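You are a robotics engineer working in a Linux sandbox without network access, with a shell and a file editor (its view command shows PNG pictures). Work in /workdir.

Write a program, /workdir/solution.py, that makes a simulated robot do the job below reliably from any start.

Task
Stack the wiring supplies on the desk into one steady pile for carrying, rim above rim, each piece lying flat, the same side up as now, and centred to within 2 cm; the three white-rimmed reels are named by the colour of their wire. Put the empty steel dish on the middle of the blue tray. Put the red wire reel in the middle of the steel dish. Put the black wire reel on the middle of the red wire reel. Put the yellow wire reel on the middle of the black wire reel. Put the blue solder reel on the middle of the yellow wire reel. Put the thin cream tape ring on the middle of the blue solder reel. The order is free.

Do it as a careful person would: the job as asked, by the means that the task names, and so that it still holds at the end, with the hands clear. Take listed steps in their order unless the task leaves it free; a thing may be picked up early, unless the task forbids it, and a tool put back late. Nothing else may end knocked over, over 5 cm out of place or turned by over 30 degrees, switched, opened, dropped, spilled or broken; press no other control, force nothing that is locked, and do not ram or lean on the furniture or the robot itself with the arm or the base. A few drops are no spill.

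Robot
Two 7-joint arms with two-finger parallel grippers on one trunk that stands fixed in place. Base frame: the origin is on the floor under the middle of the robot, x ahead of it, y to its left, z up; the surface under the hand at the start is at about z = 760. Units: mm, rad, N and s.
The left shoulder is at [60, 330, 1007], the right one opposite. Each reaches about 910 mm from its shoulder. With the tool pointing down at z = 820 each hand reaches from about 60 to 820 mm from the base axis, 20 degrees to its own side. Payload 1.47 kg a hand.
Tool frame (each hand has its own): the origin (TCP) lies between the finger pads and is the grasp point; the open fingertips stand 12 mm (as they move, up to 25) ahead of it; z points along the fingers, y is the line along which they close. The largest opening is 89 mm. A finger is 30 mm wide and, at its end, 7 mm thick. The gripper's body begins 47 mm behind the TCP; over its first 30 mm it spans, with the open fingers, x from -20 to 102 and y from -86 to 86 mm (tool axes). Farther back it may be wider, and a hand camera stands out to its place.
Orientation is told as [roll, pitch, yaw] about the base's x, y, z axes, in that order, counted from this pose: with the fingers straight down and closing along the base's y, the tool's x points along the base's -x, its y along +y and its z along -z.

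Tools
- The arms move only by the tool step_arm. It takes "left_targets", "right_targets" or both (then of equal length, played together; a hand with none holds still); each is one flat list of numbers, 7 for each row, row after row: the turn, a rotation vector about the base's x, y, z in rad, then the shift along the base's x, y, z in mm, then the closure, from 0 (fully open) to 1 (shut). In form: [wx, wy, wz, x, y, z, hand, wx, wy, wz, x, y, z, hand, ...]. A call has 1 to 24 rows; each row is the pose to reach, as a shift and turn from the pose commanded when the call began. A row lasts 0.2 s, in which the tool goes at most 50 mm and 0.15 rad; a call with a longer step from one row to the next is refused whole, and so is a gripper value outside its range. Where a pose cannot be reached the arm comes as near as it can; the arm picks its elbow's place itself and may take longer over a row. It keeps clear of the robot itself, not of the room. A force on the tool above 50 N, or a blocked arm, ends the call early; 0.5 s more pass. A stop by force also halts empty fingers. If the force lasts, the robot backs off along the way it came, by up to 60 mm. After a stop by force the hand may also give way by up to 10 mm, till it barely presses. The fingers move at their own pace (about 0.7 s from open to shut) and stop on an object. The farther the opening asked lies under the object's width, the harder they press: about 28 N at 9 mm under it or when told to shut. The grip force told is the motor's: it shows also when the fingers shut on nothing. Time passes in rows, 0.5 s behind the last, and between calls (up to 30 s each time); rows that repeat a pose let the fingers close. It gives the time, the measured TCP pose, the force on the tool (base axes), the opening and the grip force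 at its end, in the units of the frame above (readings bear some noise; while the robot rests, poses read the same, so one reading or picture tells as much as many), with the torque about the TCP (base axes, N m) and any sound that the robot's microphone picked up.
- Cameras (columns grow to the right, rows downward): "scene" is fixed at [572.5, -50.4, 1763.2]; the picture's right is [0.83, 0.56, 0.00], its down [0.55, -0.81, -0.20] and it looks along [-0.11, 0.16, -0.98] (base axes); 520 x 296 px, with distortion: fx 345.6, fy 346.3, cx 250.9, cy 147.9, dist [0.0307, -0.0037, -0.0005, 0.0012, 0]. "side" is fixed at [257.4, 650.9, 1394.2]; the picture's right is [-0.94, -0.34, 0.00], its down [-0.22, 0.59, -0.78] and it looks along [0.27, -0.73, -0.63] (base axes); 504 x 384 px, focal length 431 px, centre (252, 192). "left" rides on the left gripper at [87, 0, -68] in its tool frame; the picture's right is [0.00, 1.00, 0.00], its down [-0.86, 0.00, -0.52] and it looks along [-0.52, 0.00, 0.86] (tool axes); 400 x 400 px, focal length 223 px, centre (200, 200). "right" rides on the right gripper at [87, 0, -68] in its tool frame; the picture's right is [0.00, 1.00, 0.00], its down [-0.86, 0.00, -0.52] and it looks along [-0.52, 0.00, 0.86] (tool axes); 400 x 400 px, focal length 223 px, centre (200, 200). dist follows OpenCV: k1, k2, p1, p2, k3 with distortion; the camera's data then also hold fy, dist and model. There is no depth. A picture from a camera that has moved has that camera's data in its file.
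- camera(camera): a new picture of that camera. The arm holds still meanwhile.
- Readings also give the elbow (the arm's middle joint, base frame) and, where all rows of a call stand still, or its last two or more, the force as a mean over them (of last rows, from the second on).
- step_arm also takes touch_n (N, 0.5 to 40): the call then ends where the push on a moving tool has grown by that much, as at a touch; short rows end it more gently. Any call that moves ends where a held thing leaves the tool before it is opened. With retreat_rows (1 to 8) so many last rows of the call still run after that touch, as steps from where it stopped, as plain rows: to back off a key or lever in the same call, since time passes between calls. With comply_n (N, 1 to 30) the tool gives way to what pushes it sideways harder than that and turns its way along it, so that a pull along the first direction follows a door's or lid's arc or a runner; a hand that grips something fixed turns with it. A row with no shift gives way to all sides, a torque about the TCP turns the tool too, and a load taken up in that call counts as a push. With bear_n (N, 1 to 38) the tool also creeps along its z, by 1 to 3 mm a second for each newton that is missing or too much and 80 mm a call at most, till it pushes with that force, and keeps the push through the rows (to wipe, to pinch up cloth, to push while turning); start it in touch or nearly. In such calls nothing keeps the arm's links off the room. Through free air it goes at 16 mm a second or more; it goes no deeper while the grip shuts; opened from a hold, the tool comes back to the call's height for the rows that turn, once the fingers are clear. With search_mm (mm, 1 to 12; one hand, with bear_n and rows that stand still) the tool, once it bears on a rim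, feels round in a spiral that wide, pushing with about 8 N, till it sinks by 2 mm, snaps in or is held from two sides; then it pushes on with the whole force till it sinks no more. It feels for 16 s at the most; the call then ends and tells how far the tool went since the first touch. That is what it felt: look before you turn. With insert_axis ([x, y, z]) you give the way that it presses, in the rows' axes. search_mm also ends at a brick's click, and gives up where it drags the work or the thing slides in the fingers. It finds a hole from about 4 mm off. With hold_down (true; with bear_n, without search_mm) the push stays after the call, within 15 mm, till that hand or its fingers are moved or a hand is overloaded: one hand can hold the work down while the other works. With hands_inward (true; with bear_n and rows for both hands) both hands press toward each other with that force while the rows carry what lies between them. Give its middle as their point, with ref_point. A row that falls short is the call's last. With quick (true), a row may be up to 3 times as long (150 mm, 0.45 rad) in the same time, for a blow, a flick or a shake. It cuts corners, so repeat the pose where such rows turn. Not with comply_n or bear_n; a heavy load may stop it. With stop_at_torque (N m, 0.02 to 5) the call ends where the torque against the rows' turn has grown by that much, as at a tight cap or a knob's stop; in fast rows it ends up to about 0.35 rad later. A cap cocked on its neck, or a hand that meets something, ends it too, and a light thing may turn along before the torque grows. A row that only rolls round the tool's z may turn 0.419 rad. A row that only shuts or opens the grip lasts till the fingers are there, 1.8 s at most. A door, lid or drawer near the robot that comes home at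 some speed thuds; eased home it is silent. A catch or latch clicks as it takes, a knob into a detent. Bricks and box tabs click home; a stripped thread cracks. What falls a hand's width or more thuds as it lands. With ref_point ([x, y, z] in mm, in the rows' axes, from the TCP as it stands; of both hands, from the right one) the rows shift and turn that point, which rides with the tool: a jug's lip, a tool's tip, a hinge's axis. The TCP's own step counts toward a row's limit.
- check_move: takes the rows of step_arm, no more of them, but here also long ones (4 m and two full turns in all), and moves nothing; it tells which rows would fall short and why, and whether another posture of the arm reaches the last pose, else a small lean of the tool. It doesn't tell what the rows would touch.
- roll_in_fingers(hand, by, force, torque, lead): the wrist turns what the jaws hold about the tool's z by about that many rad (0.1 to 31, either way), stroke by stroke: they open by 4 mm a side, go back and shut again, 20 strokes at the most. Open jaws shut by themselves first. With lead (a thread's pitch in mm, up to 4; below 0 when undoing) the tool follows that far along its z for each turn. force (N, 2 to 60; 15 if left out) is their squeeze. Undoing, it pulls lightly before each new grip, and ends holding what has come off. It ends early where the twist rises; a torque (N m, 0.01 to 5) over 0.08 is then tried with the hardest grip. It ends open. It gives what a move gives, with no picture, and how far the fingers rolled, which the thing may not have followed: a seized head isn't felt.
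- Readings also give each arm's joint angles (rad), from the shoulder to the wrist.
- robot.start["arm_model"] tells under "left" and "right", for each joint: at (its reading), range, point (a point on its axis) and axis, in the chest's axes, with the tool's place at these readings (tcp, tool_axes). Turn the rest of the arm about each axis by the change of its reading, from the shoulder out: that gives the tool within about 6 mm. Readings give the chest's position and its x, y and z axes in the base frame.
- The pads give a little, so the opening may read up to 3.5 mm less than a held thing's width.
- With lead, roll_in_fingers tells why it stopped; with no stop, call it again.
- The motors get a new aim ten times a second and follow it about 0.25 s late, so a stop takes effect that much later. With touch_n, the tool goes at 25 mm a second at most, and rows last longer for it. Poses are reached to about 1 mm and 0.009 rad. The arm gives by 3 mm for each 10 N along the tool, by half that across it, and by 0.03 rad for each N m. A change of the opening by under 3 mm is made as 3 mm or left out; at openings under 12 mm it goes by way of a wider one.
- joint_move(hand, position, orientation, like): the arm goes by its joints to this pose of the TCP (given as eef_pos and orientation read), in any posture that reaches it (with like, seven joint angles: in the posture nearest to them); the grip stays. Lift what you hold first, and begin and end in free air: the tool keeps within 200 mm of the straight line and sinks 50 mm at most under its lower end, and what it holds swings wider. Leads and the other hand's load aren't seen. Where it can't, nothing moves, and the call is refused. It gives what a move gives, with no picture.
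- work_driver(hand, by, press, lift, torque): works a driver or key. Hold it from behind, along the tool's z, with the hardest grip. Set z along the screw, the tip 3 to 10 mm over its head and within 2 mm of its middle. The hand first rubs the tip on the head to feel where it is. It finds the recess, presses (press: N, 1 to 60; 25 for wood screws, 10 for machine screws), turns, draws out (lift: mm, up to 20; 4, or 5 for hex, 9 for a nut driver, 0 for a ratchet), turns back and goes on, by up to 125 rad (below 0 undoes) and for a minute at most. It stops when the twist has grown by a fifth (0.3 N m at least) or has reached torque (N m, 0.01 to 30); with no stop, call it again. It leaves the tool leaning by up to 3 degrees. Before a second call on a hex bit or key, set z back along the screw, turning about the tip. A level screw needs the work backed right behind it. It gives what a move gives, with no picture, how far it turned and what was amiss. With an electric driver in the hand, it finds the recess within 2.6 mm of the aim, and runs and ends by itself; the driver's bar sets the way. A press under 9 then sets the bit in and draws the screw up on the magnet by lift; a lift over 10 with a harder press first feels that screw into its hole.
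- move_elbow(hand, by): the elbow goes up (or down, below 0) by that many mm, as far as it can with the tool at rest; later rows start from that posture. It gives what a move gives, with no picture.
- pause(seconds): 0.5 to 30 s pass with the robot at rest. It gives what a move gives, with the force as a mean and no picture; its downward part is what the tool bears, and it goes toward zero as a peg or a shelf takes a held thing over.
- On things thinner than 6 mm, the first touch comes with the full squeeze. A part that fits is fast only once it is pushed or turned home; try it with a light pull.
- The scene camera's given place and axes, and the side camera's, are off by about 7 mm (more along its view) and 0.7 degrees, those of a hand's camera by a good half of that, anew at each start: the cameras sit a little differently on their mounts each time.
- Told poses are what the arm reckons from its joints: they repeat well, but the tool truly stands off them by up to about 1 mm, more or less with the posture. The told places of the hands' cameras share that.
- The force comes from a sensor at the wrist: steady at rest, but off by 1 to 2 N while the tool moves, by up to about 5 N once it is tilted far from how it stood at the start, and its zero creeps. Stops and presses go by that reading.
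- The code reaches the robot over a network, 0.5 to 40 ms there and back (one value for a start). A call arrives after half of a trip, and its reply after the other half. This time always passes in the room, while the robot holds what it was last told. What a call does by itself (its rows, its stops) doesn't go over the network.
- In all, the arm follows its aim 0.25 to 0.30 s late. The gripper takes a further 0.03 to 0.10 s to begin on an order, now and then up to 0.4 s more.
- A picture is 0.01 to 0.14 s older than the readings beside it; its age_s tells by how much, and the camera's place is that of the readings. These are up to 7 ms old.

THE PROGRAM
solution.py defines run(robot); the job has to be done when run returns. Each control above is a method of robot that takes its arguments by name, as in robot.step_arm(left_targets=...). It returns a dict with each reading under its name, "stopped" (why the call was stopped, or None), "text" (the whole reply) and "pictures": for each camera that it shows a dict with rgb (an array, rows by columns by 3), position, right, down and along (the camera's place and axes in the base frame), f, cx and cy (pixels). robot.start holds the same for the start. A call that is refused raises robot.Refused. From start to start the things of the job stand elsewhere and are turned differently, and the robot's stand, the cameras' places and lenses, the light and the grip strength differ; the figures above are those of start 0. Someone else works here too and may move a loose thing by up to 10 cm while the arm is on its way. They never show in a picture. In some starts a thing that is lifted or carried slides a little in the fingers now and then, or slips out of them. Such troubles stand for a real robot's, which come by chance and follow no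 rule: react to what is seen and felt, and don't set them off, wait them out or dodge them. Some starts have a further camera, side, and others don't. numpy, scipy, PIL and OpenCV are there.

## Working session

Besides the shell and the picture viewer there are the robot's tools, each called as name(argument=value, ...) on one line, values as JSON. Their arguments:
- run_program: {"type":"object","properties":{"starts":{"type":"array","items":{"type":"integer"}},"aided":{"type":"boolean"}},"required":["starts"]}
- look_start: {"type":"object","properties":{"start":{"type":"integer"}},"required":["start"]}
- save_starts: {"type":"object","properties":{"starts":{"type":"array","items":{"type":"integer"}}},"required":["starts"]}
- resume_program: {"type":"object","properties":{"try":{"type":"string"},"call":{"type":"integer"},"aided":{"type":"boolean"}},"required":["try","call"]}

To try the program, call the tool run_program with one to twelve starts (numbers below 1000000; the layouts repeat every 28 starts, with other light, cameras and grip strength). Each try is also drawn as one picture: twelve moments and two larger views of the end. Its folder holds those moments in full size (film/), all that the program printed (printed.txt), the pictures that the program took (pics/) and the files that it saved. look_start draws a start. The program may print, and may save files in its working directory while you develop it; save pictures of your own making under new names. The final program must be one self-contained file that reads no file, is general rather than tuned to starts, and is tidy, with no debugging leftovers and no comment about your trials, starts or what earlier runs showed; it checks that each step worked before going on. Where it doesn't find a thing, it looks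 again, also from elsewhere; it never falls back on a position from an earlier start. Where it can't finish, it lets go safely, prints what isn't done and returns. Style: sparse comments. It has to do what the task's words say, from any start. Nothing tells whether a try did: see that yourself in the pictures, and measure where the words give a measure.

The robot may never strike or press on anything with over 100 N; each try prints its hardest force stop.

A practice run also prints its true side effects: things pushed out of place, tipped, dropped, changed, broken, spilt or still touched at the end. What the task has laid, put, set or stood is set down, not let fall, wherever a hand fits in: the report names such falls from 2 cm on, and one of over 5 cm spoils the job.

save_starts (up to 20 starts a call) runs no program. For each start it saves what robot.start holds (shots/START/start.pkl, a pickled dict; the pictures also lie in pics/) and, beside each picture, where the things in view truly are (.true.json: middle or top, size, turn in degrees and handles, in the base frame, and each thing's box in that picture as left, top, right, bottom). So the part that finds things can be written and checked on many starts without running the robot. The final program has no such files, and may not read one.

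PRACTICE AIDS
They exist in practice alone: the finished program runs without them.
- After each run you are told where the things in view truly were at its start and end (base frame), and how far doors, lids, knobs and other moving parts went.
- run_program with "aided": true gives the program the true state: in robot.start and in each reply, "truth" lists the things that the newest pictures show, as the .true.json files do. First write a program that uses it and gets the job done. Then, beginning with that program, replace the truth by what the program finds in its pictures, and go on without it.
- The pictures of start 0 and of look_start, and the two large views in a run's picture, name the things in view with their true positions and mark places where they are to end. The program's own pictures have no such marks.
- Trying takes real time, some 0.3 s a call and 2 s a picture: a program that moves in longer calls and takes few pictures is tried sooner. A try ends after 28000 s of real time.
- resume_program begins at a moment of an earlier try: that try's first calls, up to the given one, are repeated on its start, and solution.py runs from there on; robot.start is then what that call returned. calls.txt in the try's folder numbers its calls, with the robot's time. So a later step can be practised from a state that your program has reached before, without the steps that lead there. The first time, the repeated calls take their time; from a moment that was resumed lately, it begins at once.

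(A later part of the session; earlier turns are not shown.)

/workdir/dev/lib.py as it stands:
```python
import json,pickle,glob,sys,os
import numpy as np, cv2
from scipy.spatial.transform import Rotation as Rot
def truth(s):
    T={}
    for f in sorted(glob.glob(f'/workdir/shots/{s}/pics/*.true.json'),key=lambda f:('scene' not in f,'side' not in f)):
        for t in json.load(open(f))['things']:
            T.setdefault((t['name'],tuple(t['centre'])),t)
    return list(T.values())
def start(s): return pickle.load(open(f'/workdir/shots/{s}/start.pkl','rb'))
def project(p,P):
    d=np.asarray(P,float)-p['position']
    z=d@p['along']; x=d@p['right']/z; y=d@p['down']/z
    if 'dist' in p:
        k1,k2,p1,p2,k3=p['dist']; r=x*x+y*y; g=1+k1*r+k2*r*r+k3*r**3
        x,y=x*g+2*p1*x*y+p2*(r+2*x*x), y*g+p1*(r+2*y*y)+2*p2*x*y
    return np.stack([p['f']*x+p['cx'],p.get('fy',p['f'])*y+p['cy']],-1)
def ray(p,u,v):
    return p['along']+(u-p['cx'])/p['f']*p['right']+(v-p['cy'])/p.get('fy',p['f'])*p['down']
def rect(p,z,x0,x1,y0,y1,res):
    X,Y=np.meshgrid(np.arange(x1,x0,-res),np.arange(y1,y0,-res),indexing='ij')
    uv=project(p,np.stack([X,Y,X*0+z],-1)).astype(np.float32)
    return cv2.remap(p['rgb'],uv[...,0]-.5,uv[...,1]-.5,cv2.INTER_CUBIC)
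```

```bash
cd /workdir/runs/004_start1; ls; head -c 5200 printed.txt; cd /workdir/dev; cat > v1.py <<'E'
from lib import *
L=pickle.load(open('../runs/004_start1/log.pkl','rb'))
ims=[cv2.resize(x['pictures'][c]['rgb'],None,fx=1.2,fy=1.2,interpolation=cv2.INTER_CUBIC) for t,c,x in L]
cv2.imwrite('o.png',np.vstack([np.hstack(ims[:4]),np.hstack(ims[4:8])])[:,:,::-1])
ims=[cv2.resize(x['pictures'][c]['rgb'],None,fx=1.5,fy=1.5,interpolation=cv2.INTER_CUBIC) for t,c,x in L]
cv2.imwrite('o2.png',np.vstack([np.hstack(ims[8:11]),np.hstack(ims[11:14])])[:,:,::-1])
E
python3 v1.py
```

```text
calls.txt
film
film.png
log.pkl
pics
printed.txt
solution.py
['Refused', 'start']
left t 1.9 at [ 429.5  330.7 1049.3] err [-0.5  0.7 -0.7] [0.    0.    0.002] w 88.9 0.1 F [0.2, 0.2, 0.0] None []
clock: 1.9
left_eef_pos: [429.5, 330.7, 1049.3]
left_orientation: [0.0, 0.0, 0.002]
left_contact_force: [0.2, 0.2, 0.0]
left_torque: [-0.03, 0.02, 0.01]
left_width: 88.9
left_grip_force: 0.1
left_joint angles: [0.52, -0.417, -0.429, 2.169, -0.173, 1.358, -2.979]
left_elbow: [6.0, 386.0, 1294.1]
right_eef_pos: [433.1, -162.3, 1022.6]
right_orientation: [0.0, 0.0, 0.0]
right_contact_force: [0.1, 0.0, 0.1]
right_torque: [0.0, 0.01, 0.01]
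right_width: 88.9
right_grip_force: 0.2
right_joint angles: [1.447, -0.393, -0.881, 2.114, -0.311, 1.299, -2.452]
right_elbow: [89.9, -415.1, 1291.2]
left joints allow a turn about the tool's z of: [1.047, -6.283]
chest position: [-0.1, 0.2, 1006.8]
chest axes: [[1.0, 0.0, 0.0], [0.0, 1.0, 0.0], [0.0, 0.0, 1.0]]
dict_keys(['stopped', 'text', 'clock', 'left_eef_pos', 'left_orientation', 'left_contact_force', 'left_torque', 'left_width', 'left_grip_force', 'left_joint angles', 'left_elbow', 'right_eef_pos', 'right_orientation', 'right_contact_force', 'right_torque', 'right_width', 'right_grip_force', 'right_joint angles', 'right_elbow', "left joints allow a turn about the tool's z of", 'chest position', 'chest axes', 'truth', 'pictures'])
right t 3.6 at [ 489.9 -190.3  880. ] err [-0.1 -0.3  0. ] [0.    0.002 0.   ] w 88.9 0.0 F [0.0, 0.4, 0.2] None []
right t 4.8 at [ 460.3 -190.2  829.8] err [ 0.3 -0.2 -0.2] [ 0.    -0.002  0.   ] w 88.9 0.1 F [-0.1, 0.1, 0.0] None []
right t 6.4 at [ 343.2 -222.8  880.3] err [0.2 0.2 0.3] [0.001 0.    0.   ] w 88.9 0.0 F [0.3, 0.2, -0.5] None []
right t 7.6 at [ 312.9 -223.4  829.9] err [-0.1 -0.4 -0.1] [-0.003  0.     0.   ] w 88.9 0.0 F [-0.2, 0.0, -0.1] None []
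right t 10.2 at [317.4 -48.7 879.7] err [ 0.4 -0.7 -0.3] [-0.    -0.     0.001] w 88.9 0.0 F [-0.2, 0.2, 0.0] None []
right t 12.2 at [286.7 -47.  830.5] err [-0.3  1.   0.5] [0. 0. 0.] w 88.9 0.1 F [0.0, -0.1, 0.0] None []
right t 14.4 at [ 419.7  -99.4 1049.6] err [-0.3  0.6 -0.4] [0.002 0.    0.   ] w 88.9 0.1 F [0.0, 0.0, 0.0] None []
left t 16.3 at [383.1 222.7 879.9] err [ 0.1 -0.3 -0.1] [0.002 0.    0.   ] w 88.9 0.0 F [-0.3, 0.2, -0.1] None []
left t 17.5 at [352.4 223.6 830.3] err [-0.6  0.6  0.3] [-0.002  0.     0.   ] w 88.9 0.1 F [0.0, -0.1, 0.0] None []
left t 19.7 at [ 400.6  330.5 1050. ] err [0.6 0.5 0. ] [-0.002  0.     0.   ] w 88.9 0.0 F [0.1, -0.3, -0.1] None []
left t 23.4 at [ 406.1  202.2 1127.9] err [-13.9  42.2 -12.1] [0.192 0.16  0.34 ] w 88.9 0.1 F [2.5, -0.7, -0.1] stopped in row 12 (left hand): the arm was blocked (forearm on something outside); the commanded pose is now the measured one []
right t 24.3 at [ 419.4 -100.2 1029.8] err [-0.6 -0.2 -0.2] [-0.002  0.     0.   ] w 88.9 0.0 F [0.0, 0.1, 0.1] None []
right t 26.3 at [ 419.9 -100.  1029.8] err [-0.1  0.  -0.2] [ 0.     0.    -0.001] w 88.9 0.1 F [0.1, 0.1, 0.1] None []
right t 29.1 at [ 418.5 -100.7 1030.3] err [-1.5 -0.7  0.3] [ 0.003  0.005 -0.017] w 88.9 0.1 F [-0.1, -0.1, 0.2] None []
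right t 31.1 at [ 418.5 -100.8 1030.2] err [ 0.  -0.1 -0.1] [0. 0. 0.] w 44.1 0.1 F [0.0, 0.1, 0.2] None []
right t 31.9 at [ 417.6 -101.1 1016.9] err [-2.4 -1.1 86.9] [-0.007  0.012 -0.026] w 44.1 0.0 F [0.1, -0.1, 0.0] None []
right t 35.1 at [ 419.3 -100.2  929.9] err [-0.7 -0.2 -0.1] [-0.005 -0.     0.007] w 44.1 0.0 F [0.1, -0.2, 0.1] None []
{'stopped': None, 'text': 'left hand would fall short: row 1 (row 1: joint 2, 7 at its end (1 is at the shoulder); short by 730.0 mm and 0.0 rad; no clear posture reaches the last pose from here)', 'left hand would fall short': 'row 1 (row 1: joint 2, 7 at its end (1 is at the shoulder); short by 730.0 mm and 0.0 rad; no clear posture reaches the last pose from here)', 'truth': [{'name': 'steel dish', 'centre': [403.0, 223.0, 776.0], 'size': [82.0, 80.0, 32.0], 'yaw': 172.0, 'tilt': 0, 'foot_top_z': [760.0, 792.0]}, {'name': 'parts tray', 'centre': [363.0, -223.0, 770.0], 'size': [130.0, 90.0, 20.0], 'yaw': 67.0, 'tilt': 0, 'foot_top_z': [760.0, 780.0]}, {'name': 'wire reel', 'centre': [604.0, -1.0, 776.0], 'size': [64.0, 64.0, 32.0], 'yaw': -167.0, 'tilt': 0, 'foot_top_z': [760.0, 792.0]}, {'name': 'wire reel', 'centre': [510.0, -190.0, 776.0], 'size': [64.0, 64.0, 32.0], 'yaw': 90.0, 'tilt': 0, 'foot_top_z': [760.0, 792.0]}, {'name': 'wire reel', 'centre': [597.0, -160.0, 776.0], 'size': [64.0, 64.0, 32.0], 'yaw': -91.0, 'tilt': 0, 'foot_top_z': [760.0, 792.0]}, {'name': 'solder reel', 'centre': [337.0, -48.0, 773.0], 'size': [54.0, 54.0, 26.0], 'yaw': -1.0, 'tilt': 0, 'foot_top_z': [760.0, 786.0]}, {'name': 'tape roll', 'centre': [837.0, 282.0, 762.0], 'size': [33.0, 33.0, 5.0], 'yaw': -17.0, 'tilt': 0, 'foot_top_z': [760.0, 765.0]}, {'name': 'charging lead plug', 'centre': [606.0, 135.0, 763.0], 'size': [20.0, 8.0, 5.0], 'yaw':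 -80.0, 'tilt': 0, 'foot_top_z': [760.0, 765.0]}, {'name': 'screen wipe', 'centre': [628.0, 129.0, 762.0], 'corners': [[590.0, 134.0, 771.0], [636.0, 89.0, 762.0], [668.0, 123.0, 760.0], [620.0, 168.0, 761.0]], 'top_z': 771.0, 'own_corners': [[668.0, 123.0, 760.0], [620.0, 168.0, 761.0], [590.0, 134.0, 771
```

View /workdir/dev/o.png

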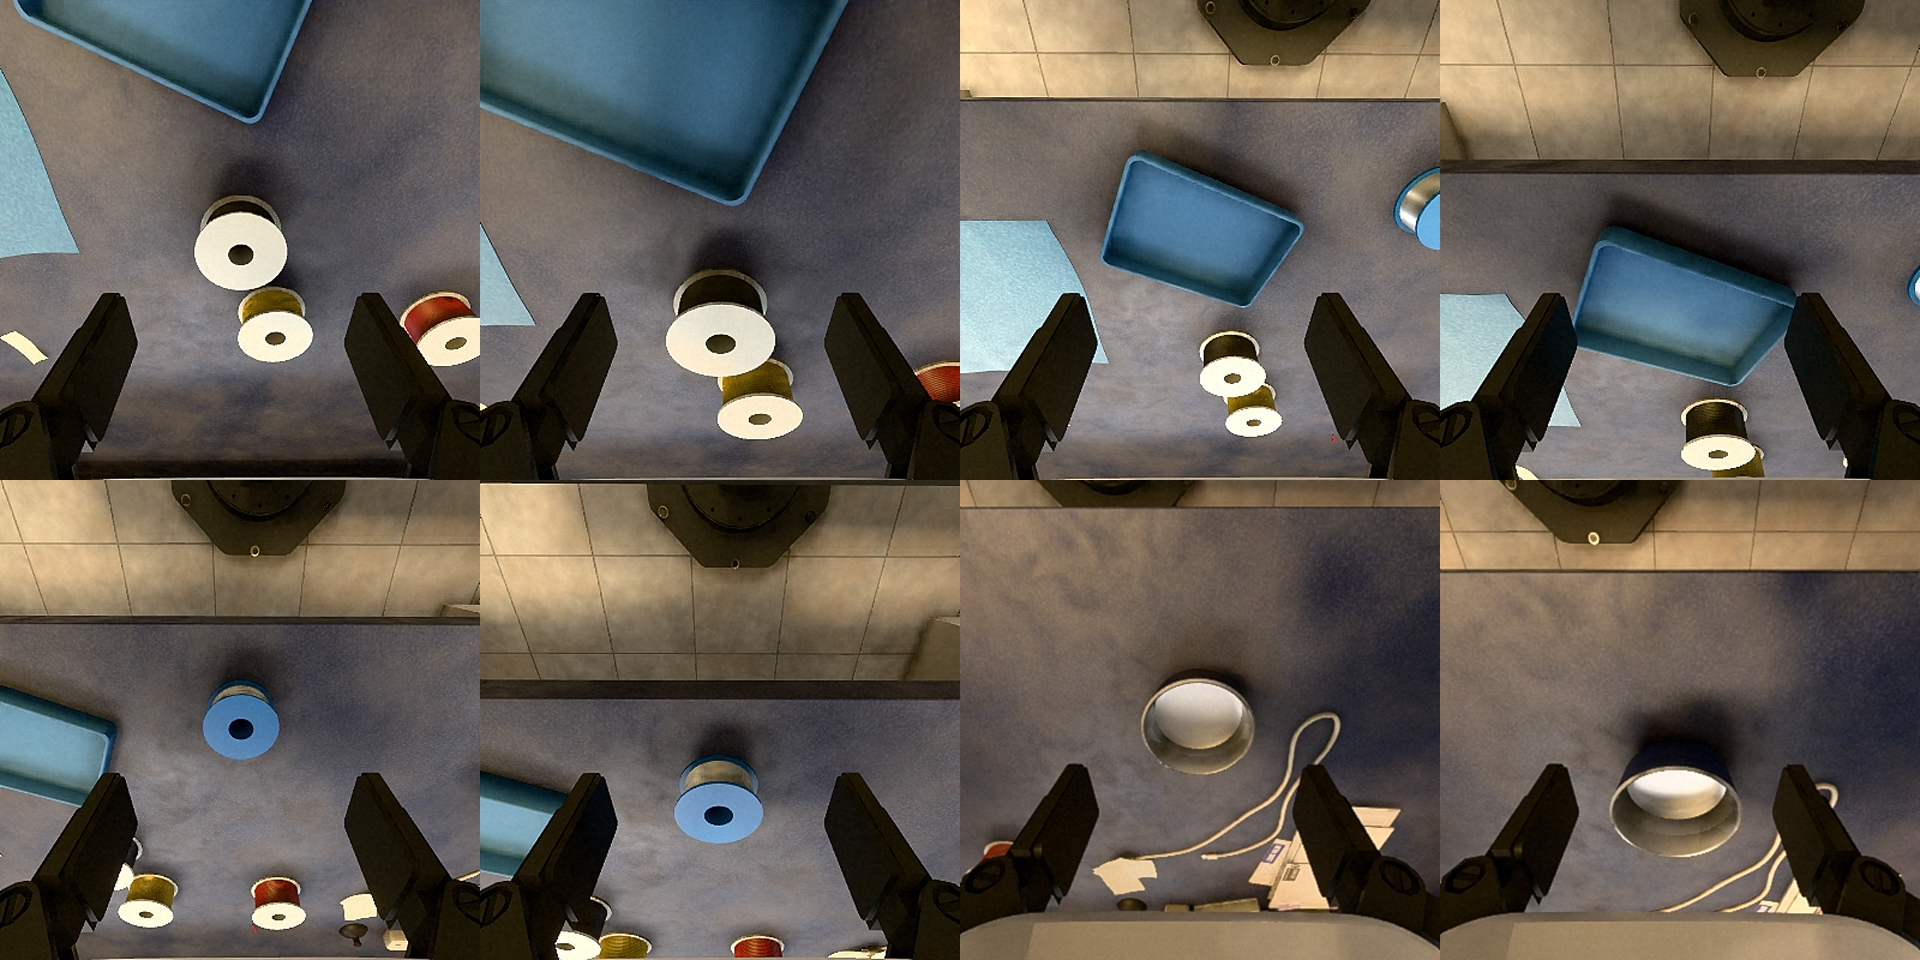

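View /workdir/dev/o2.png

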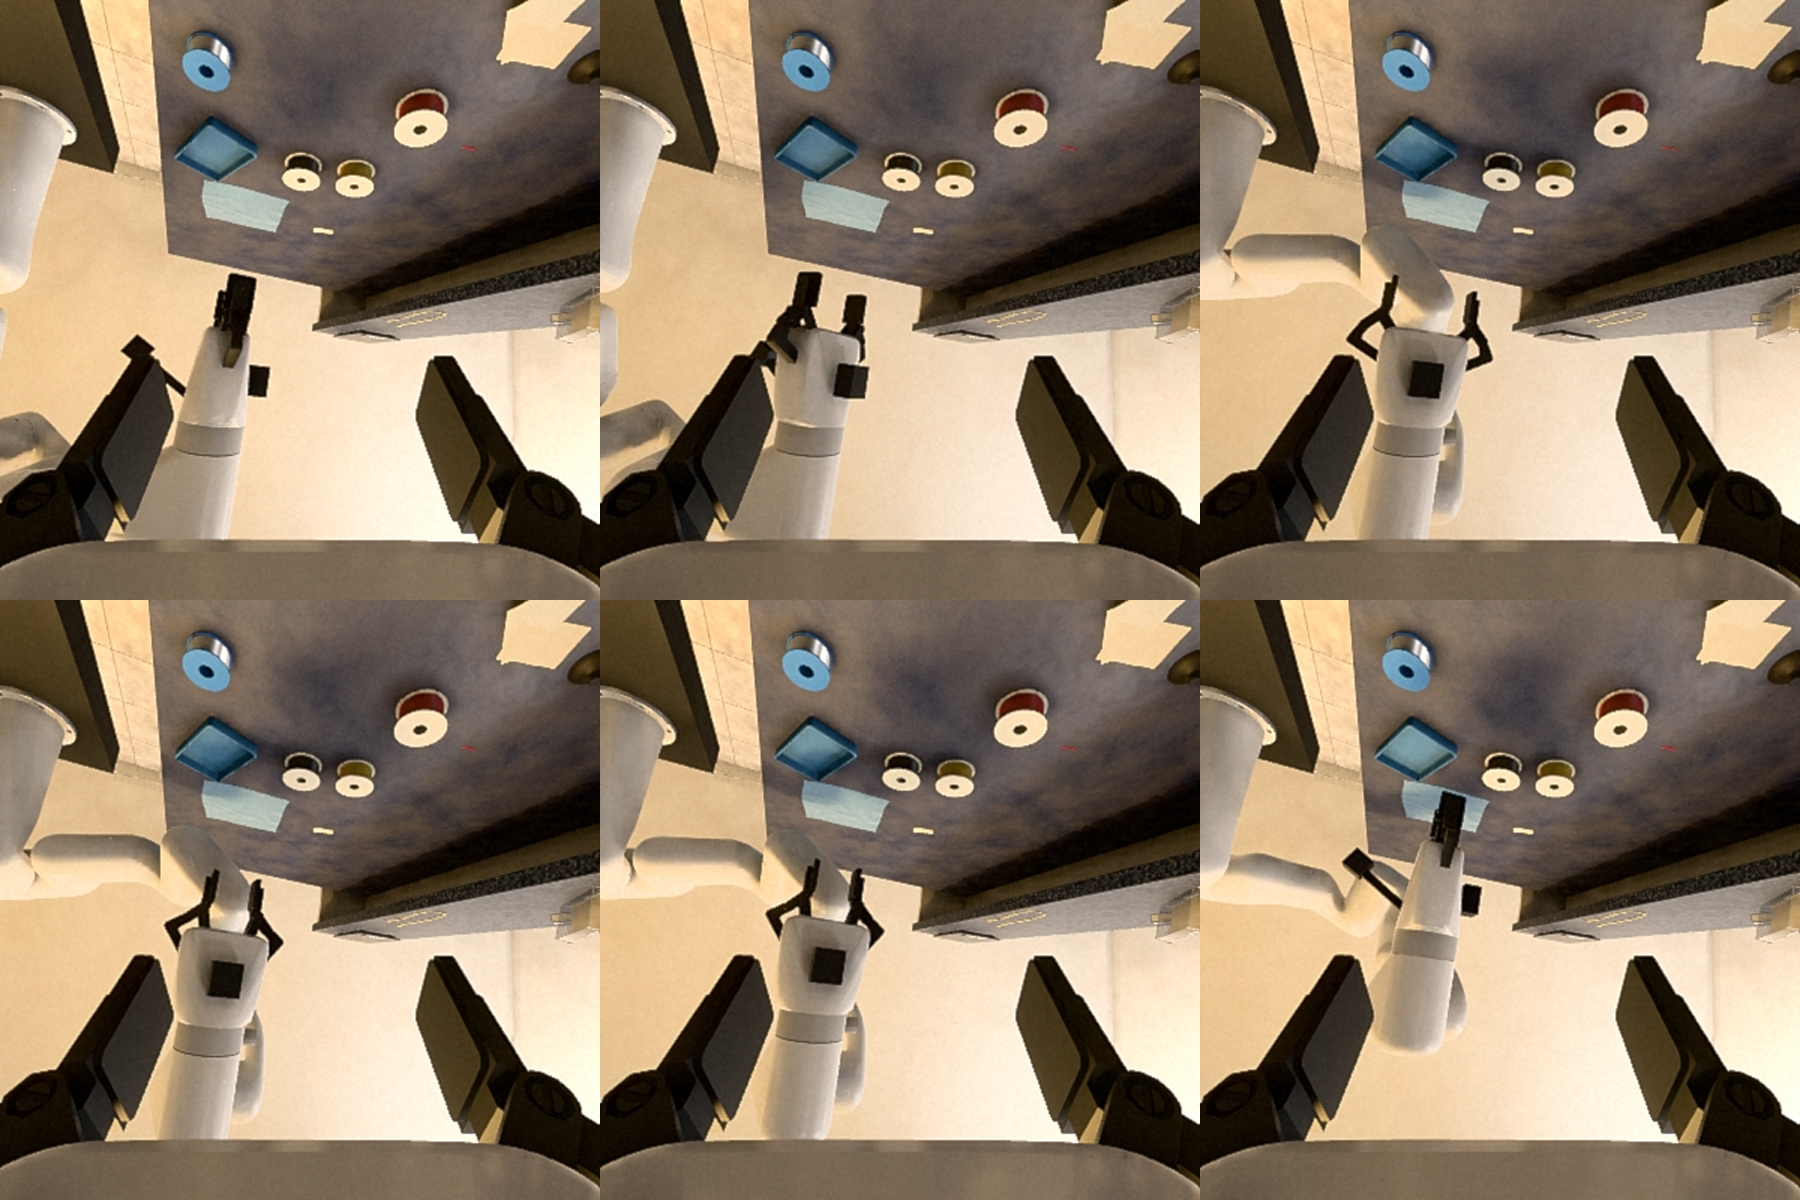

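```bash
cd /workdir/dev; cat > v2.py <<'E'
from lib import *
R0=np.diag([-1.,1,-1])
L=pickle.load(open('../runs/004_start1/log.pkl','rb'))
ims=[]
for i,ax in ((8,0),(13,0),(10,1),(11,1)):
    t,c,x=L[i]; p=x['pictures'][c]
    P=np.array(x['right_eef_pos']); R=Rot.from_euler('xyz',x['right_orientation']).as_matrix()@R0
    print(t,(p['position']-P)@R)
    Z,X=np.meshgrid(np.arange(-300,50,.5),np.arange(-110,130,.5),indexing='ij')
    W=P+X[...,None]*R[:,ax]+Z[...,None]*R[:,2]
    uv=project(p,W).astype(np.float32)
    im=cv2.remap(p['rgb'],uv[...,0]-.5,uv[...,1]-.5,cv2.INTER_CUBIC)
    for z in range(-300,50,50):
        cv2.line(im,(0,(z+300)*2),(480,(z+300)*2),(255,0,0)); cv2.putText(im,str(z),(0,(z+300)*2-2),0,.4,(255,0,0))
    for a in range(-100,130,50):
        cv2.line(im,((a+110)*2,0),((a+110)*2,700),(255,0,0)); cv2.putText(im,str(a),((a+110)*2,690),0,.4,(255,0,0))
    ims.append(im)
cv2.imwrite('o.png',np.hstack(ims)[:,:,::-1])
E
python3 v2.py; grep -i -A3 "hardest" ../runs/004_start1/printed.txt | cut -c1-300; cut -c1-200 ../runs/004_start1/calls.txt | head -14
```

```text
hardest press of base, trunk or arm so far: 40 N
stops so far: 1
stopped in row 14 (right hand): the force on the tool changed by as much as was asked; the commanded pose now lies on the row's line, as far along as the tool got
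right t 43.7 at [440.1 -40.4 795.1] err [ 0.1 -0.4  0.1] [ 0.002 -0.002  0.   ] w 80.0 0.1 F [0.0, 0.0, -0.1] None []
1 1.9 s step_arm
2 3.6 s step_arm
3 3.6 s camera
4 4.8 s step_arm
5 4.8 s camera
6 6.4 s step_arm
7 6.4 s camera
8 7.6 s step_arm
9 7.6 s camera
10 10.2 s step_arm
11 10.2 s camera
12 12.2 s step_arm
13 12.2 s camera
14 14.4 s step_armTraceback (most recent call last):
  File "/workdir/dev/v2.py", line 7, in <module>
    P=np.array(x['right_eef_pos']); R=Rot.from_euler('xyz',x['right_orientation']).as_matrix()@R0
               ~^^^^^^^^^^^^^^^^^
KeyError: 'right_eef_pos'
```

View /workdir/dev/o.png

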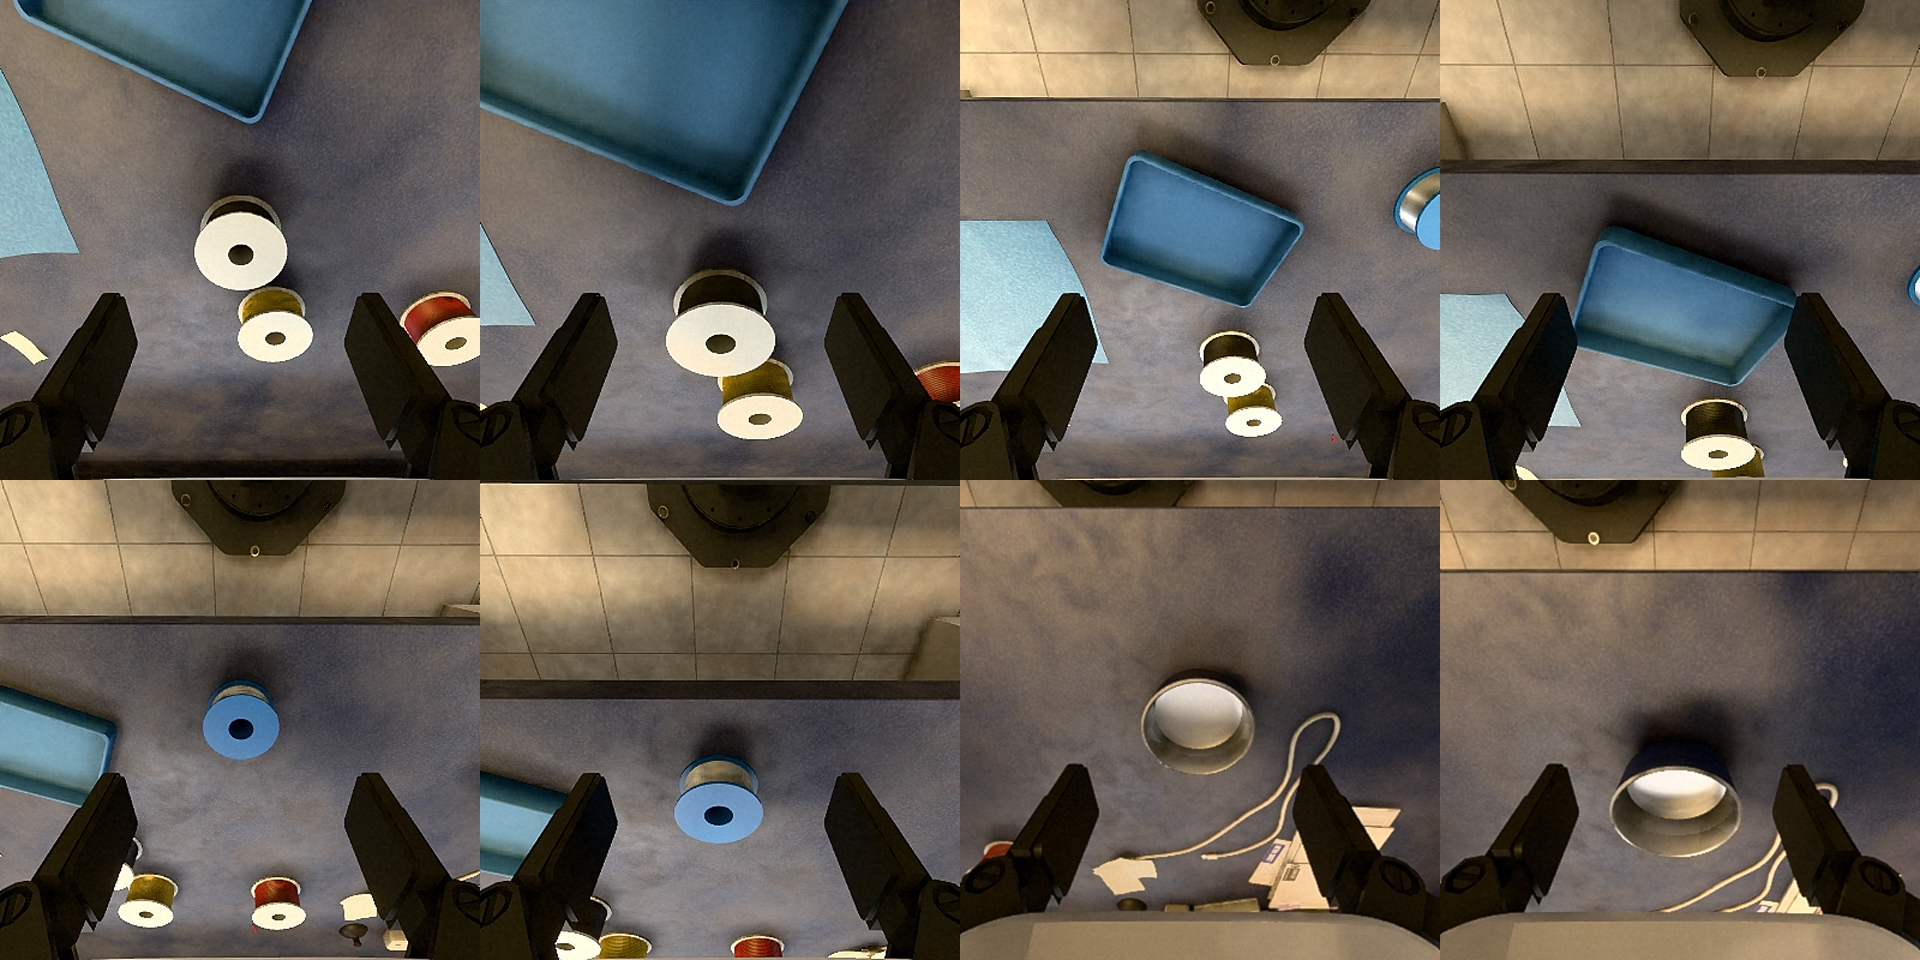

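```bash
cd /workdir/dev; sed -i "s/for i,ax in ((8,0),(13,0),(10,1),(11,1)):/for i,ax,P,yw in ((8,0,[419.4,-100.2,1029.8],0),(13,0,[419.3,-100.2,929.9],0),(10,1,[418.5,-100.7,1030.3],1.554),(11,1,[418.5,-100.7,1030.3],1.554)):/; s/^    P=np.array(x\['right_eef_pos.*/    P=np.array(P); R=Rot.from_euler('z',yw).as_matrix()@R0/" v2.py; python3 v2.py; python3 -c "
import pickle
L=pickle.load(open('../runs/004_start1/log.pkl','rb')); print(L[0][2].keys(), L[0][2]['text'])"
```

```text
hand0 [ 52.1 402.7 -81.8]
hand0low [  52.   402.7 -181.7]
hand90 [-402.28319513   57.96473852  -81.3       ]
hand90c [-402.28319513   57.96473852  -81.3       ]
dict_keys(['stopped', 'text', 'taken', 'truth', 'pictures']) taken
```

View /workdir/dev/o.png

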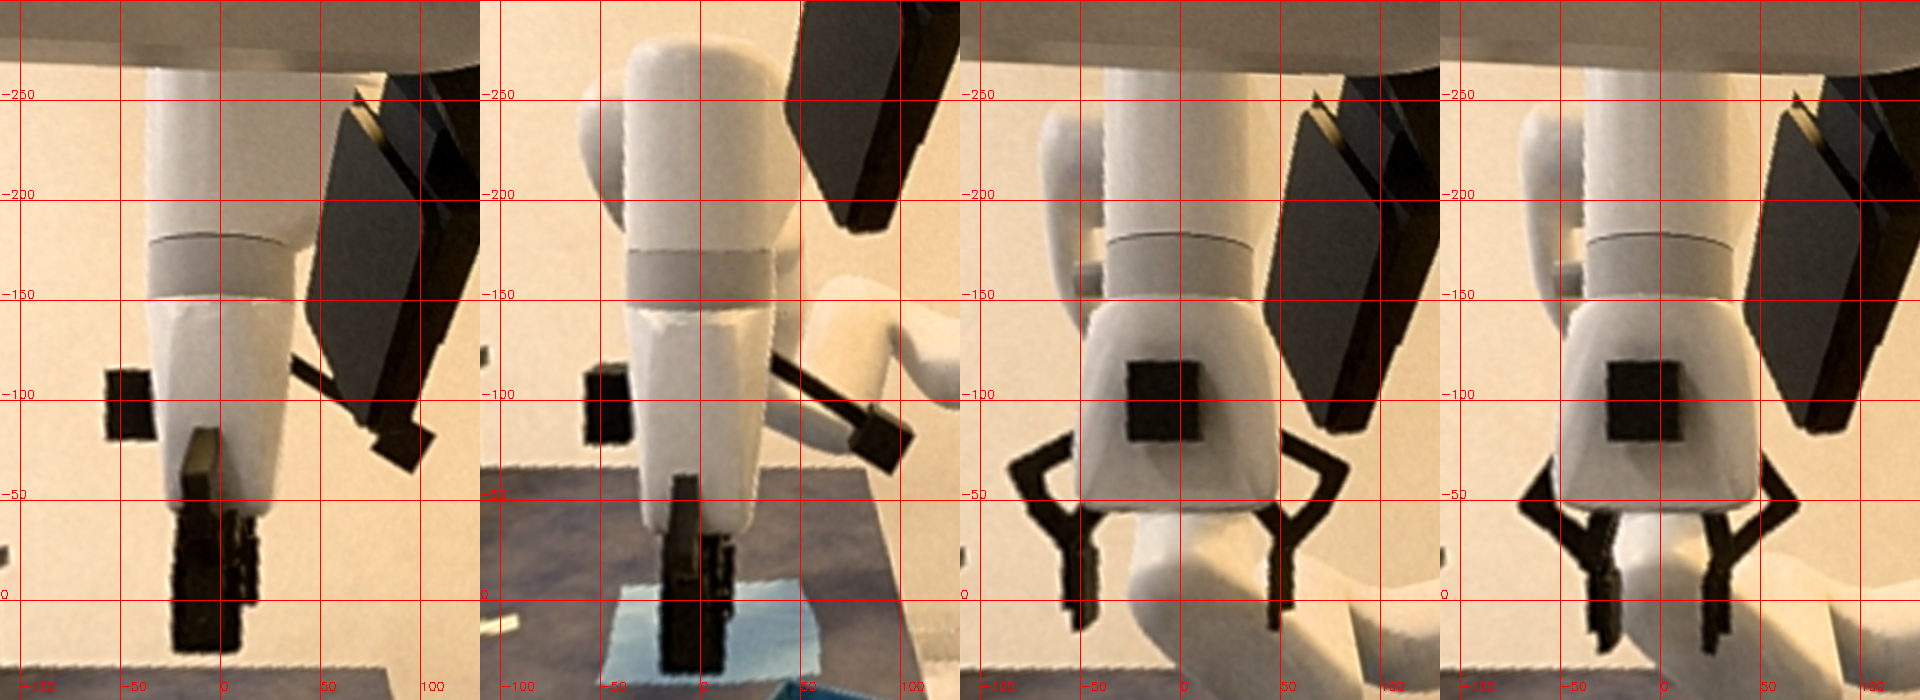

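```bash
cd /workdir; cat > dev/base2.py <<'E'
import numpy as np, pickle, time
from scipy.spatial.transform import Rotation as Rot
R0=np.diag([-1.,1,-1])
def rv(v): return Rot.from_rotvec(v).as_matrix()
def ori(yaw=0,lean=0): return rv([0,0,np.radians(yaw)])@rv([0,-np.radians(lean),0])@R0
def ext(w): return 12+np.sqrt(55**2-(w/2-8.93)**2)-42.04
class B:
    def __init__(s,robot):
        s.r=robot; s.s=dict(robot.start); s.g={'left':0.,'right':0.}; s.log=[]; s.a={'left':(0.,0.),'right':(0.,0.)}
    def up(s,x):
        s.s.update(x); s.last=x; return x
    def pose(s,h):
        return np.array(s.s[h+'_eef_pos']),Rot.from_euler('xyz',s.s[h+'_orientation']).as_matrix()@R0
    def move(s,h,p=None,yaw=None,lean=None,w=None,step=40,hold=0,q=False,**k):
        p0,r0=s.pose(h)
        p=p0 if p is None else np.array(p,float)
        a0=np.array(s.a[h]); a1=np.array([a0[0] if yaw is None else yaw,a0[1] if lean is None else lean]); s.a[h]=a1
        if w is not None: s.g[h]=float(np.clip(1-w/88.9,0,1))
        n=int(max(1,np.ceil(np.linalg.norm(p-p0)/step),np.ceil(np.radians(np.linalg.norm(a1-a0))/.125)))
        way=[(p0+(p-p0)*min(i,n)/n,ori(*(a0+(a1-a0)*min(i,n)/n))) for i in range(1,n+1+hold)]
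        for j in range(0,len(way),24):
            if j: p0,r0=way[j-1]
            rows=[[*Rot.from_matrix(R@r0.T).as_rotvec(),*(P-p0),s.g[h]] for P,R in way[j:j+24]]
            x=s.up(s.r.step_arm(**{h+'_targets':[float(v) for r in rows for v in r]},**k))
            if x['stopped']: break
        p1,r1=s.pose(h)
        if not q or x['stopped'] or np.linalg.norm(p1-p)>2: print(h[0],'t',x['clock'],p1,'err',(p1-p).round(1),'%.3f'%np.linalg.norm(Rot.from_matrix(r1@ori(*a1).T).as_rotvec()),'w',x[h+'_width'],x[h+'_grip_force'],'F',x[h+'_contact_force'],'elb',np.round(x[h+'_elbow']),'q7',x[h+'_joint angles'][6],(x['stopped'] or '')[:70],[k for k in x if 'sound' in k or 'hear' in k])
        return x
    def pic(s,c,tag=''):
        x=s.up(s.r.camera(camera=c)); s.log.append((tag,c,dict(s.s))); return x['pictures'][c]
    def save(s): pickle.dump(s.log,open('log.pkl','wb'))
E
cat dev/base2.py > solution.py; cat >> solution.py <<'E'
def run(robot):
    b=B(robot)
    try: go(b,robot)
    finally: b.save()
def go(b,robot):
    T=robot.start['truth']
    g=lambda n:[np.array(t['centre'][:2]) for t in T if t['name']==n]
    reels=g('wire reel'); tray=g('parts tray')[0]; dish=g('steel dish')[0]; sol=g('solder reel')[0]; tape=g('tape roll')[0]
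    b.move('left',[330,280,1080],yaw=10,q=1)
    for p,y in (([330,-120],0),([520,-120],0),([500,-40],-90),([600,-120],-180)):
        b.move('right',[*p,1000],yaw=y); b.pic('right','survey')
    b.move('right',[330,-520,1050],yaw=-60)
    for p,y in (([330,120],0),([520,100],0),([500,-60],90),([600,0],180)):
        b.move('left',[*p,1000],yaw=y); b.pic('left','survey')
    b.move('left',[600,100,1000],yaw=10,q=1)
    for p in ([700,130,1000],[700,180,1000],[700,230,1000],[700,280,1000],[650,205,1000],[730,205,1000]):
        b.move('left',p,yaw=10,lean=15); b.pic('left','far')
    b.move('left',[500,200,1000],yaw=10,lean=0,q=1)
    def job(h,n,xy,dia,ht,depth,top,yaw,op):
        c=np.array([np.cos(np.radians(yaw)),np.sin(np.radians(yaw))])
        b.move(h,[*b.pose(h)[0][:2],960],q=1)
        b.move(h,[*(xy+40*c),960],yaw=yaw,w=op,q=1)
        b.move(h,[*(xy+40*c),760+ht+60],q=1); b.pic(h,n+' look')
        b.move(h,[*xy,760+ht+35],q=1); b.pic(h,n+' hover')
        z=760+ht-depth+ext(dia)
        b.move(h,[*xy,z],step=5,touch_n=4); b.pic(h,n+' down')
        b.move(h,w=0 if n!='tape' else dia-4,hold=3); b.pic(h,n+' grip')
        b.move(h,[*xy,z+(max(top,795)-760)+25],step=20); b.pic(h,n+' lifted')
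        b.move(h,[*(tray+75*c),b.pose(h)[0][2]],step=25); b.pic(h,n+' support')
        b.move(h,[*tray,z+top-760+12],step=25); b.pic(h,n+' over')
        x=b.move(h,[*tray,z+top-760-12],step=2,touch_n=3); b.pic(h,n+' set')
        print(n,'support at',b.pose(h)[0][2]-z+760)
        b.move(h,w=min(89,dia+12),hold=2)
        b.move(h,[*tray,b.pose(h)[0][2]+40],step=20,q=1); b.pic(h,n+' released')
        b.move(h,[*(tray+40*c),b.pose(h)[0][2]+40],step=20,q=1); b.pic(h,n+' check')
        print([(t['name'],t['centre'],t['tilt'],t['foot_top_z']) for t in b.s['truth'] if np.hypot(*(np.array(t['centre'][:2])-tray))<40])
        b.move(h,[*b.pose(h)[0][:2],1000],q=1)
    job('left','dish',dish,81,32,14,765,10,89)
    b.move('left',[330,280,1080],yaw=10,q=1)
    job('right','red',reels[0],64,32,8,768,-10,80)
    job('right','black',reels[1],64,32,24,800,-90,80)
    job('right','yellow',reels[2],64,32,24,832,-10,80)
    job('right','solder',sol,54,26,20,864,-10,70)
    b.move('right',[330,-520,1050],yaw=-60)
    job('left','tape',tape,33,5,4,890,10,50)
    b.move('left',[330,280,1080],yaw=10,q=1)
    b.pic('side','end')
E
```

```text
(no output)
```

run_program(starts=[7], aided=true)

```text
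start 7: the program ran to its end; ended at 187 s after 180 calls; force stops 0; side effects: none; picture: runs/005_start7/film.png
truly, at the start (base frame, mm): steel dish middle [345.0, 237.0, 776.0], turned 14.0 degrees; parts tray middle [284.0, -139.0, 770.0], turned 131.0 degrees; wire reel middle [549.0, -23.0, 776.0], turned -98.0 degrees; wire reel middle [460.0, -190.0, 776.0], turned 90.0 degrees; wire reel middle [600.0, -167.0, 776.0], turned 128.0 degrees; solder reel middle [262.0, -9.0, 773.0], turned -59.0 degrees; tape roll middle [490.0, 99.0, 762.0], turned -39.0 degrees; charging lead middle [467.0, 281.0, 762.0]; charging lead plug middle [548.0, 236.0, 763.0], turned -82.0 degrees; screen wipe middle [575.0, 150.0, 763.0], its own corners [[599.0, 134.0, 762.0], [596.0, 169.0, 762.0], [551.0, 166.0, 767.0], [555.0, 131.0, 771.0]], 100% lying open; screen wipe middle [578.0, 129.0, 762.0], its own corners [[618.0, 123.0, 760.0], [570.0, 168.0, 761.0], [540.0, 134.0, 771.0], [586.0, 89.0, 762.0]], 100% lying open; screen wipe middle [601.0, 121.0, 761.0], its own corners [[639.0, 108.0, 761.0], [628.0, 151.0, 760.0], [564.0, 134.0, 765.0], [575.0, 91.0, 763.0]], 100% lying open; lens protector pack middle [668.0, 254.0, 807.0], turned 105.0 degrees; microfibre cloth middle [397.0, -418.0, 761.0], its own corners [[498.0, -498.0, 761.0], [479.0, -322.0, 761.0], [302.0, -340.0, 761.0], [321.0, -516.0, 761.0]], 100% lying open; lens film card middle [571.0, 330.0, 761.0], turned 75.0 degrees; screen wipe middle [599.0, -416.0, 761.0], its own corners [[625.0, -417.0, 763.0], [616.0, -397.0, 763.0], [574.0, -416.0, 761.0], [583.0, -436.0, 761.0]], 100% lying open
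truly, at the end (base frame, mm): steel dish middle [288.0, -139.0, 780.0], turned 14.0 degrees; parts tray middle [284.0, -139.0, 770.0], turned 131.0 degrees; wire reel middle [289.0, -141.0, 784.0], turned -104.0 degrees; wire reel middle [284.0, -138.0, 816.0], turned 90.0 degrees; wire reel middle [284.0, -138.0, 848.0], turned 128.0 degrees; solder reel middle [284.0, -139.0, 877.0], turned -58.0 degrees; tape roll middle [284.0, -139.0, 892.0], turned -38.0 degrees; microfibre cloth middle [397.0, -418.0, 761.0], its own corners [[498.0, -498.0, 761.0], [479.0, -322.0, 761.0], [302.0, -340.0, 761.0], [321.0, -516.0, 761.0]], 100% lying open; charging lead middle [467.0, 281.0, 762.0]; charging lead plug middle [548.0, 236.0, 763.0], turned -82.0 degrees; screen protector sleeve middle [556.0, 375.0, 763.0], turned 85.0 degrees; lens film card middle [571.0, 330.0, 761.0], turned 75.0 degrees; screen wipe middle [599.0, -416.0, 761.0], its own corners [[625.0, -417.0, 763.0], [616.0, -397.0, 763.0], [574.0, -416.0, 761.0], [583.0, -436.0, 761.0]], 100% lying open; screen protector sleeve middle [577.0, 378.0, 765.0], turned 84.0 degrees; screen wipe middle [575.0, 150.0, 763.0], its own corners [[599.0, 134.0, 762.0], [596.0, 169.0, 762.0], [551.0, 166.0, 767.0], [555.0, 131.0, 771.0]], 100% lying open; flip phone glass sleeve middle [608.0, 371.0, 767.0], turned 86.0 degrees
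truly, parts that move: flight stack case lid turns from 0 (shut) to 170 (open) degrees: -0 at the start, -0 to -0 on the way, -0 at the end; second drone motor bell turns from 0 (shut) to 360 (open) degrees: 0 at the start, 0 to 0 on the way, 0 at the end
8.8 -151.9  916.4] err [ 0.9  0.1 -0.3] 0.007 w 52.8 23.8 F [-0.1, 0.1, -1.0] elb [ 124. -497. 1245.] q7 -1.88  []
r t 152.1 [ 283.5 -138.9  904.3] err [-0.5  0.1  0.4] 0.005 w 52.8 24.0 F [0.0, -0.1, -1.2] elb [ 110. -518. 1233.] q7 -1.709  []
r t 154.3 [ 284.2 -138.5  892.7] err [ 0.2  0.5 12.8] 0.006 w 52.8 23.9 F [-0.4, -0.1, 0.0] elb [ 111. -513. 1236.] q7 -1.716 stopped in row 8 (right hand): the force on the tool changed by as muc []
solder support at 864.793151202407
r t 155.5 [ 284.4 -138.6  892.7] err [ 0.2 -0.1  0. ] 0.007 w 66.3 0.1 F [-0.2, 0.0, 0.0] elb [ 111. -514. 1235.] q7 -1.716  []
[('steel dish', [288.0, -139.0, 780.0], 0, [764.0, 796.0]), ('parts tray', [284.0, -139.0, 770.0], 0, [760.0, 780.0]), ('wire reel', [289.0, -141.0, 784.0], 0, [768.0, 800.0]), ('wire reel', [284.0, -138.0, 816.0], 0, [800.0, 832.0]), ('wire reel', [284.0, -138.0, 848.0], 0, [832.0, 864.0]), ('solder reel', [284.0, -139.0, 877.0], 0, [864.0, 890.0])]
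r t 162.2 [ 330.6 -519.5 1049.9] err [ 0.6  0.5 -0.1] 0.004 w 66.3 0.1 F [-0.1, 0.0, 0.0] elb [ -59. -565. 1147.] q7 -1.838  []
l t 169.2 [490.1  99.  785.2] err [ 0.1  0.  -0.2] 0.004 w 50.0 0.1 F [-0.3, 0.1, 0.3] elb [ 185.  247. 1264.] q7 -2.529  []
l t 170.6 [490.8  98.3 785.6] err [ 0.7 -0.7  0.4] 0.006 w 31.9 18.3 F [-0.2, 0.0, 0.7] elb [ 185.  247. 1264.] q7 -2.538  []
l t 172.8 [489.2  99.4 939.7] err [-0.8  0.4 -0.7] 0.005 w 31.9 17.9 F [-0.2, 0.1, -0.2] elb [ 126.  291. 1295.] q7 -2.485  []
l t 175.6 [ 358.4 -126.   940.1] err [ 0.5 -0.   0.4] 0.002 w 31.9 18.5 F [-0.2, -0.4, 0.2] elb [ 132.  223. 1275.] q7 -1.967  []
l t 177.1 [ 283.9 -139.2  927.4] err [-0.1 -0.2 -0. ] 0.004 w 31.9 17.9 F [-0.1, -0.2, 0.5] elb [ 111.  233. 1284.] q7 -1.822  []
l t 179.5 [ 284.1 -139.8  915.1] err [ 0.1 -0.8 11.7] 0.006 w 31.9 17.7 F [-0.3, 0.1, 1.5] elb [ 114.  228. 1281.] q7 -1.824 stopped in row 9 (left hand): the force on the tool changed by as much []
tape support at 889.6634444921488
l t 180.7 [ 283.3 -139.   915.1] err [-0.8  0.8  0. ] 0.006 w 45.2 0.1 F [-0.2, -0.4, 0.5] elb [ 114.  229. 1282.] q7 -1.824  []
[('steel dish', [288.0, -139.0, 780.0], 0, [764.0, 796.0]), ('parts tray', [284.0, -139.0, 770.0], 0, [760.0, 780.0]), ('wire reel', [289.0, -141.0, 784.0], 0, [768.0, 800.0]), ('wire reel', [284.0, -138.0, 816.0], 0, [800.0, 832.0]), ('wire reel', [284.0, -138.0, 848.0], 0, [832.0, 864.0]), ('solder reel', [284.0, -139.0, 877.0], 0, [864.0, 890.0]), ('tape roll', [284.0, -139.0, 892.0], 0, [890.0, 895.0])]
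```

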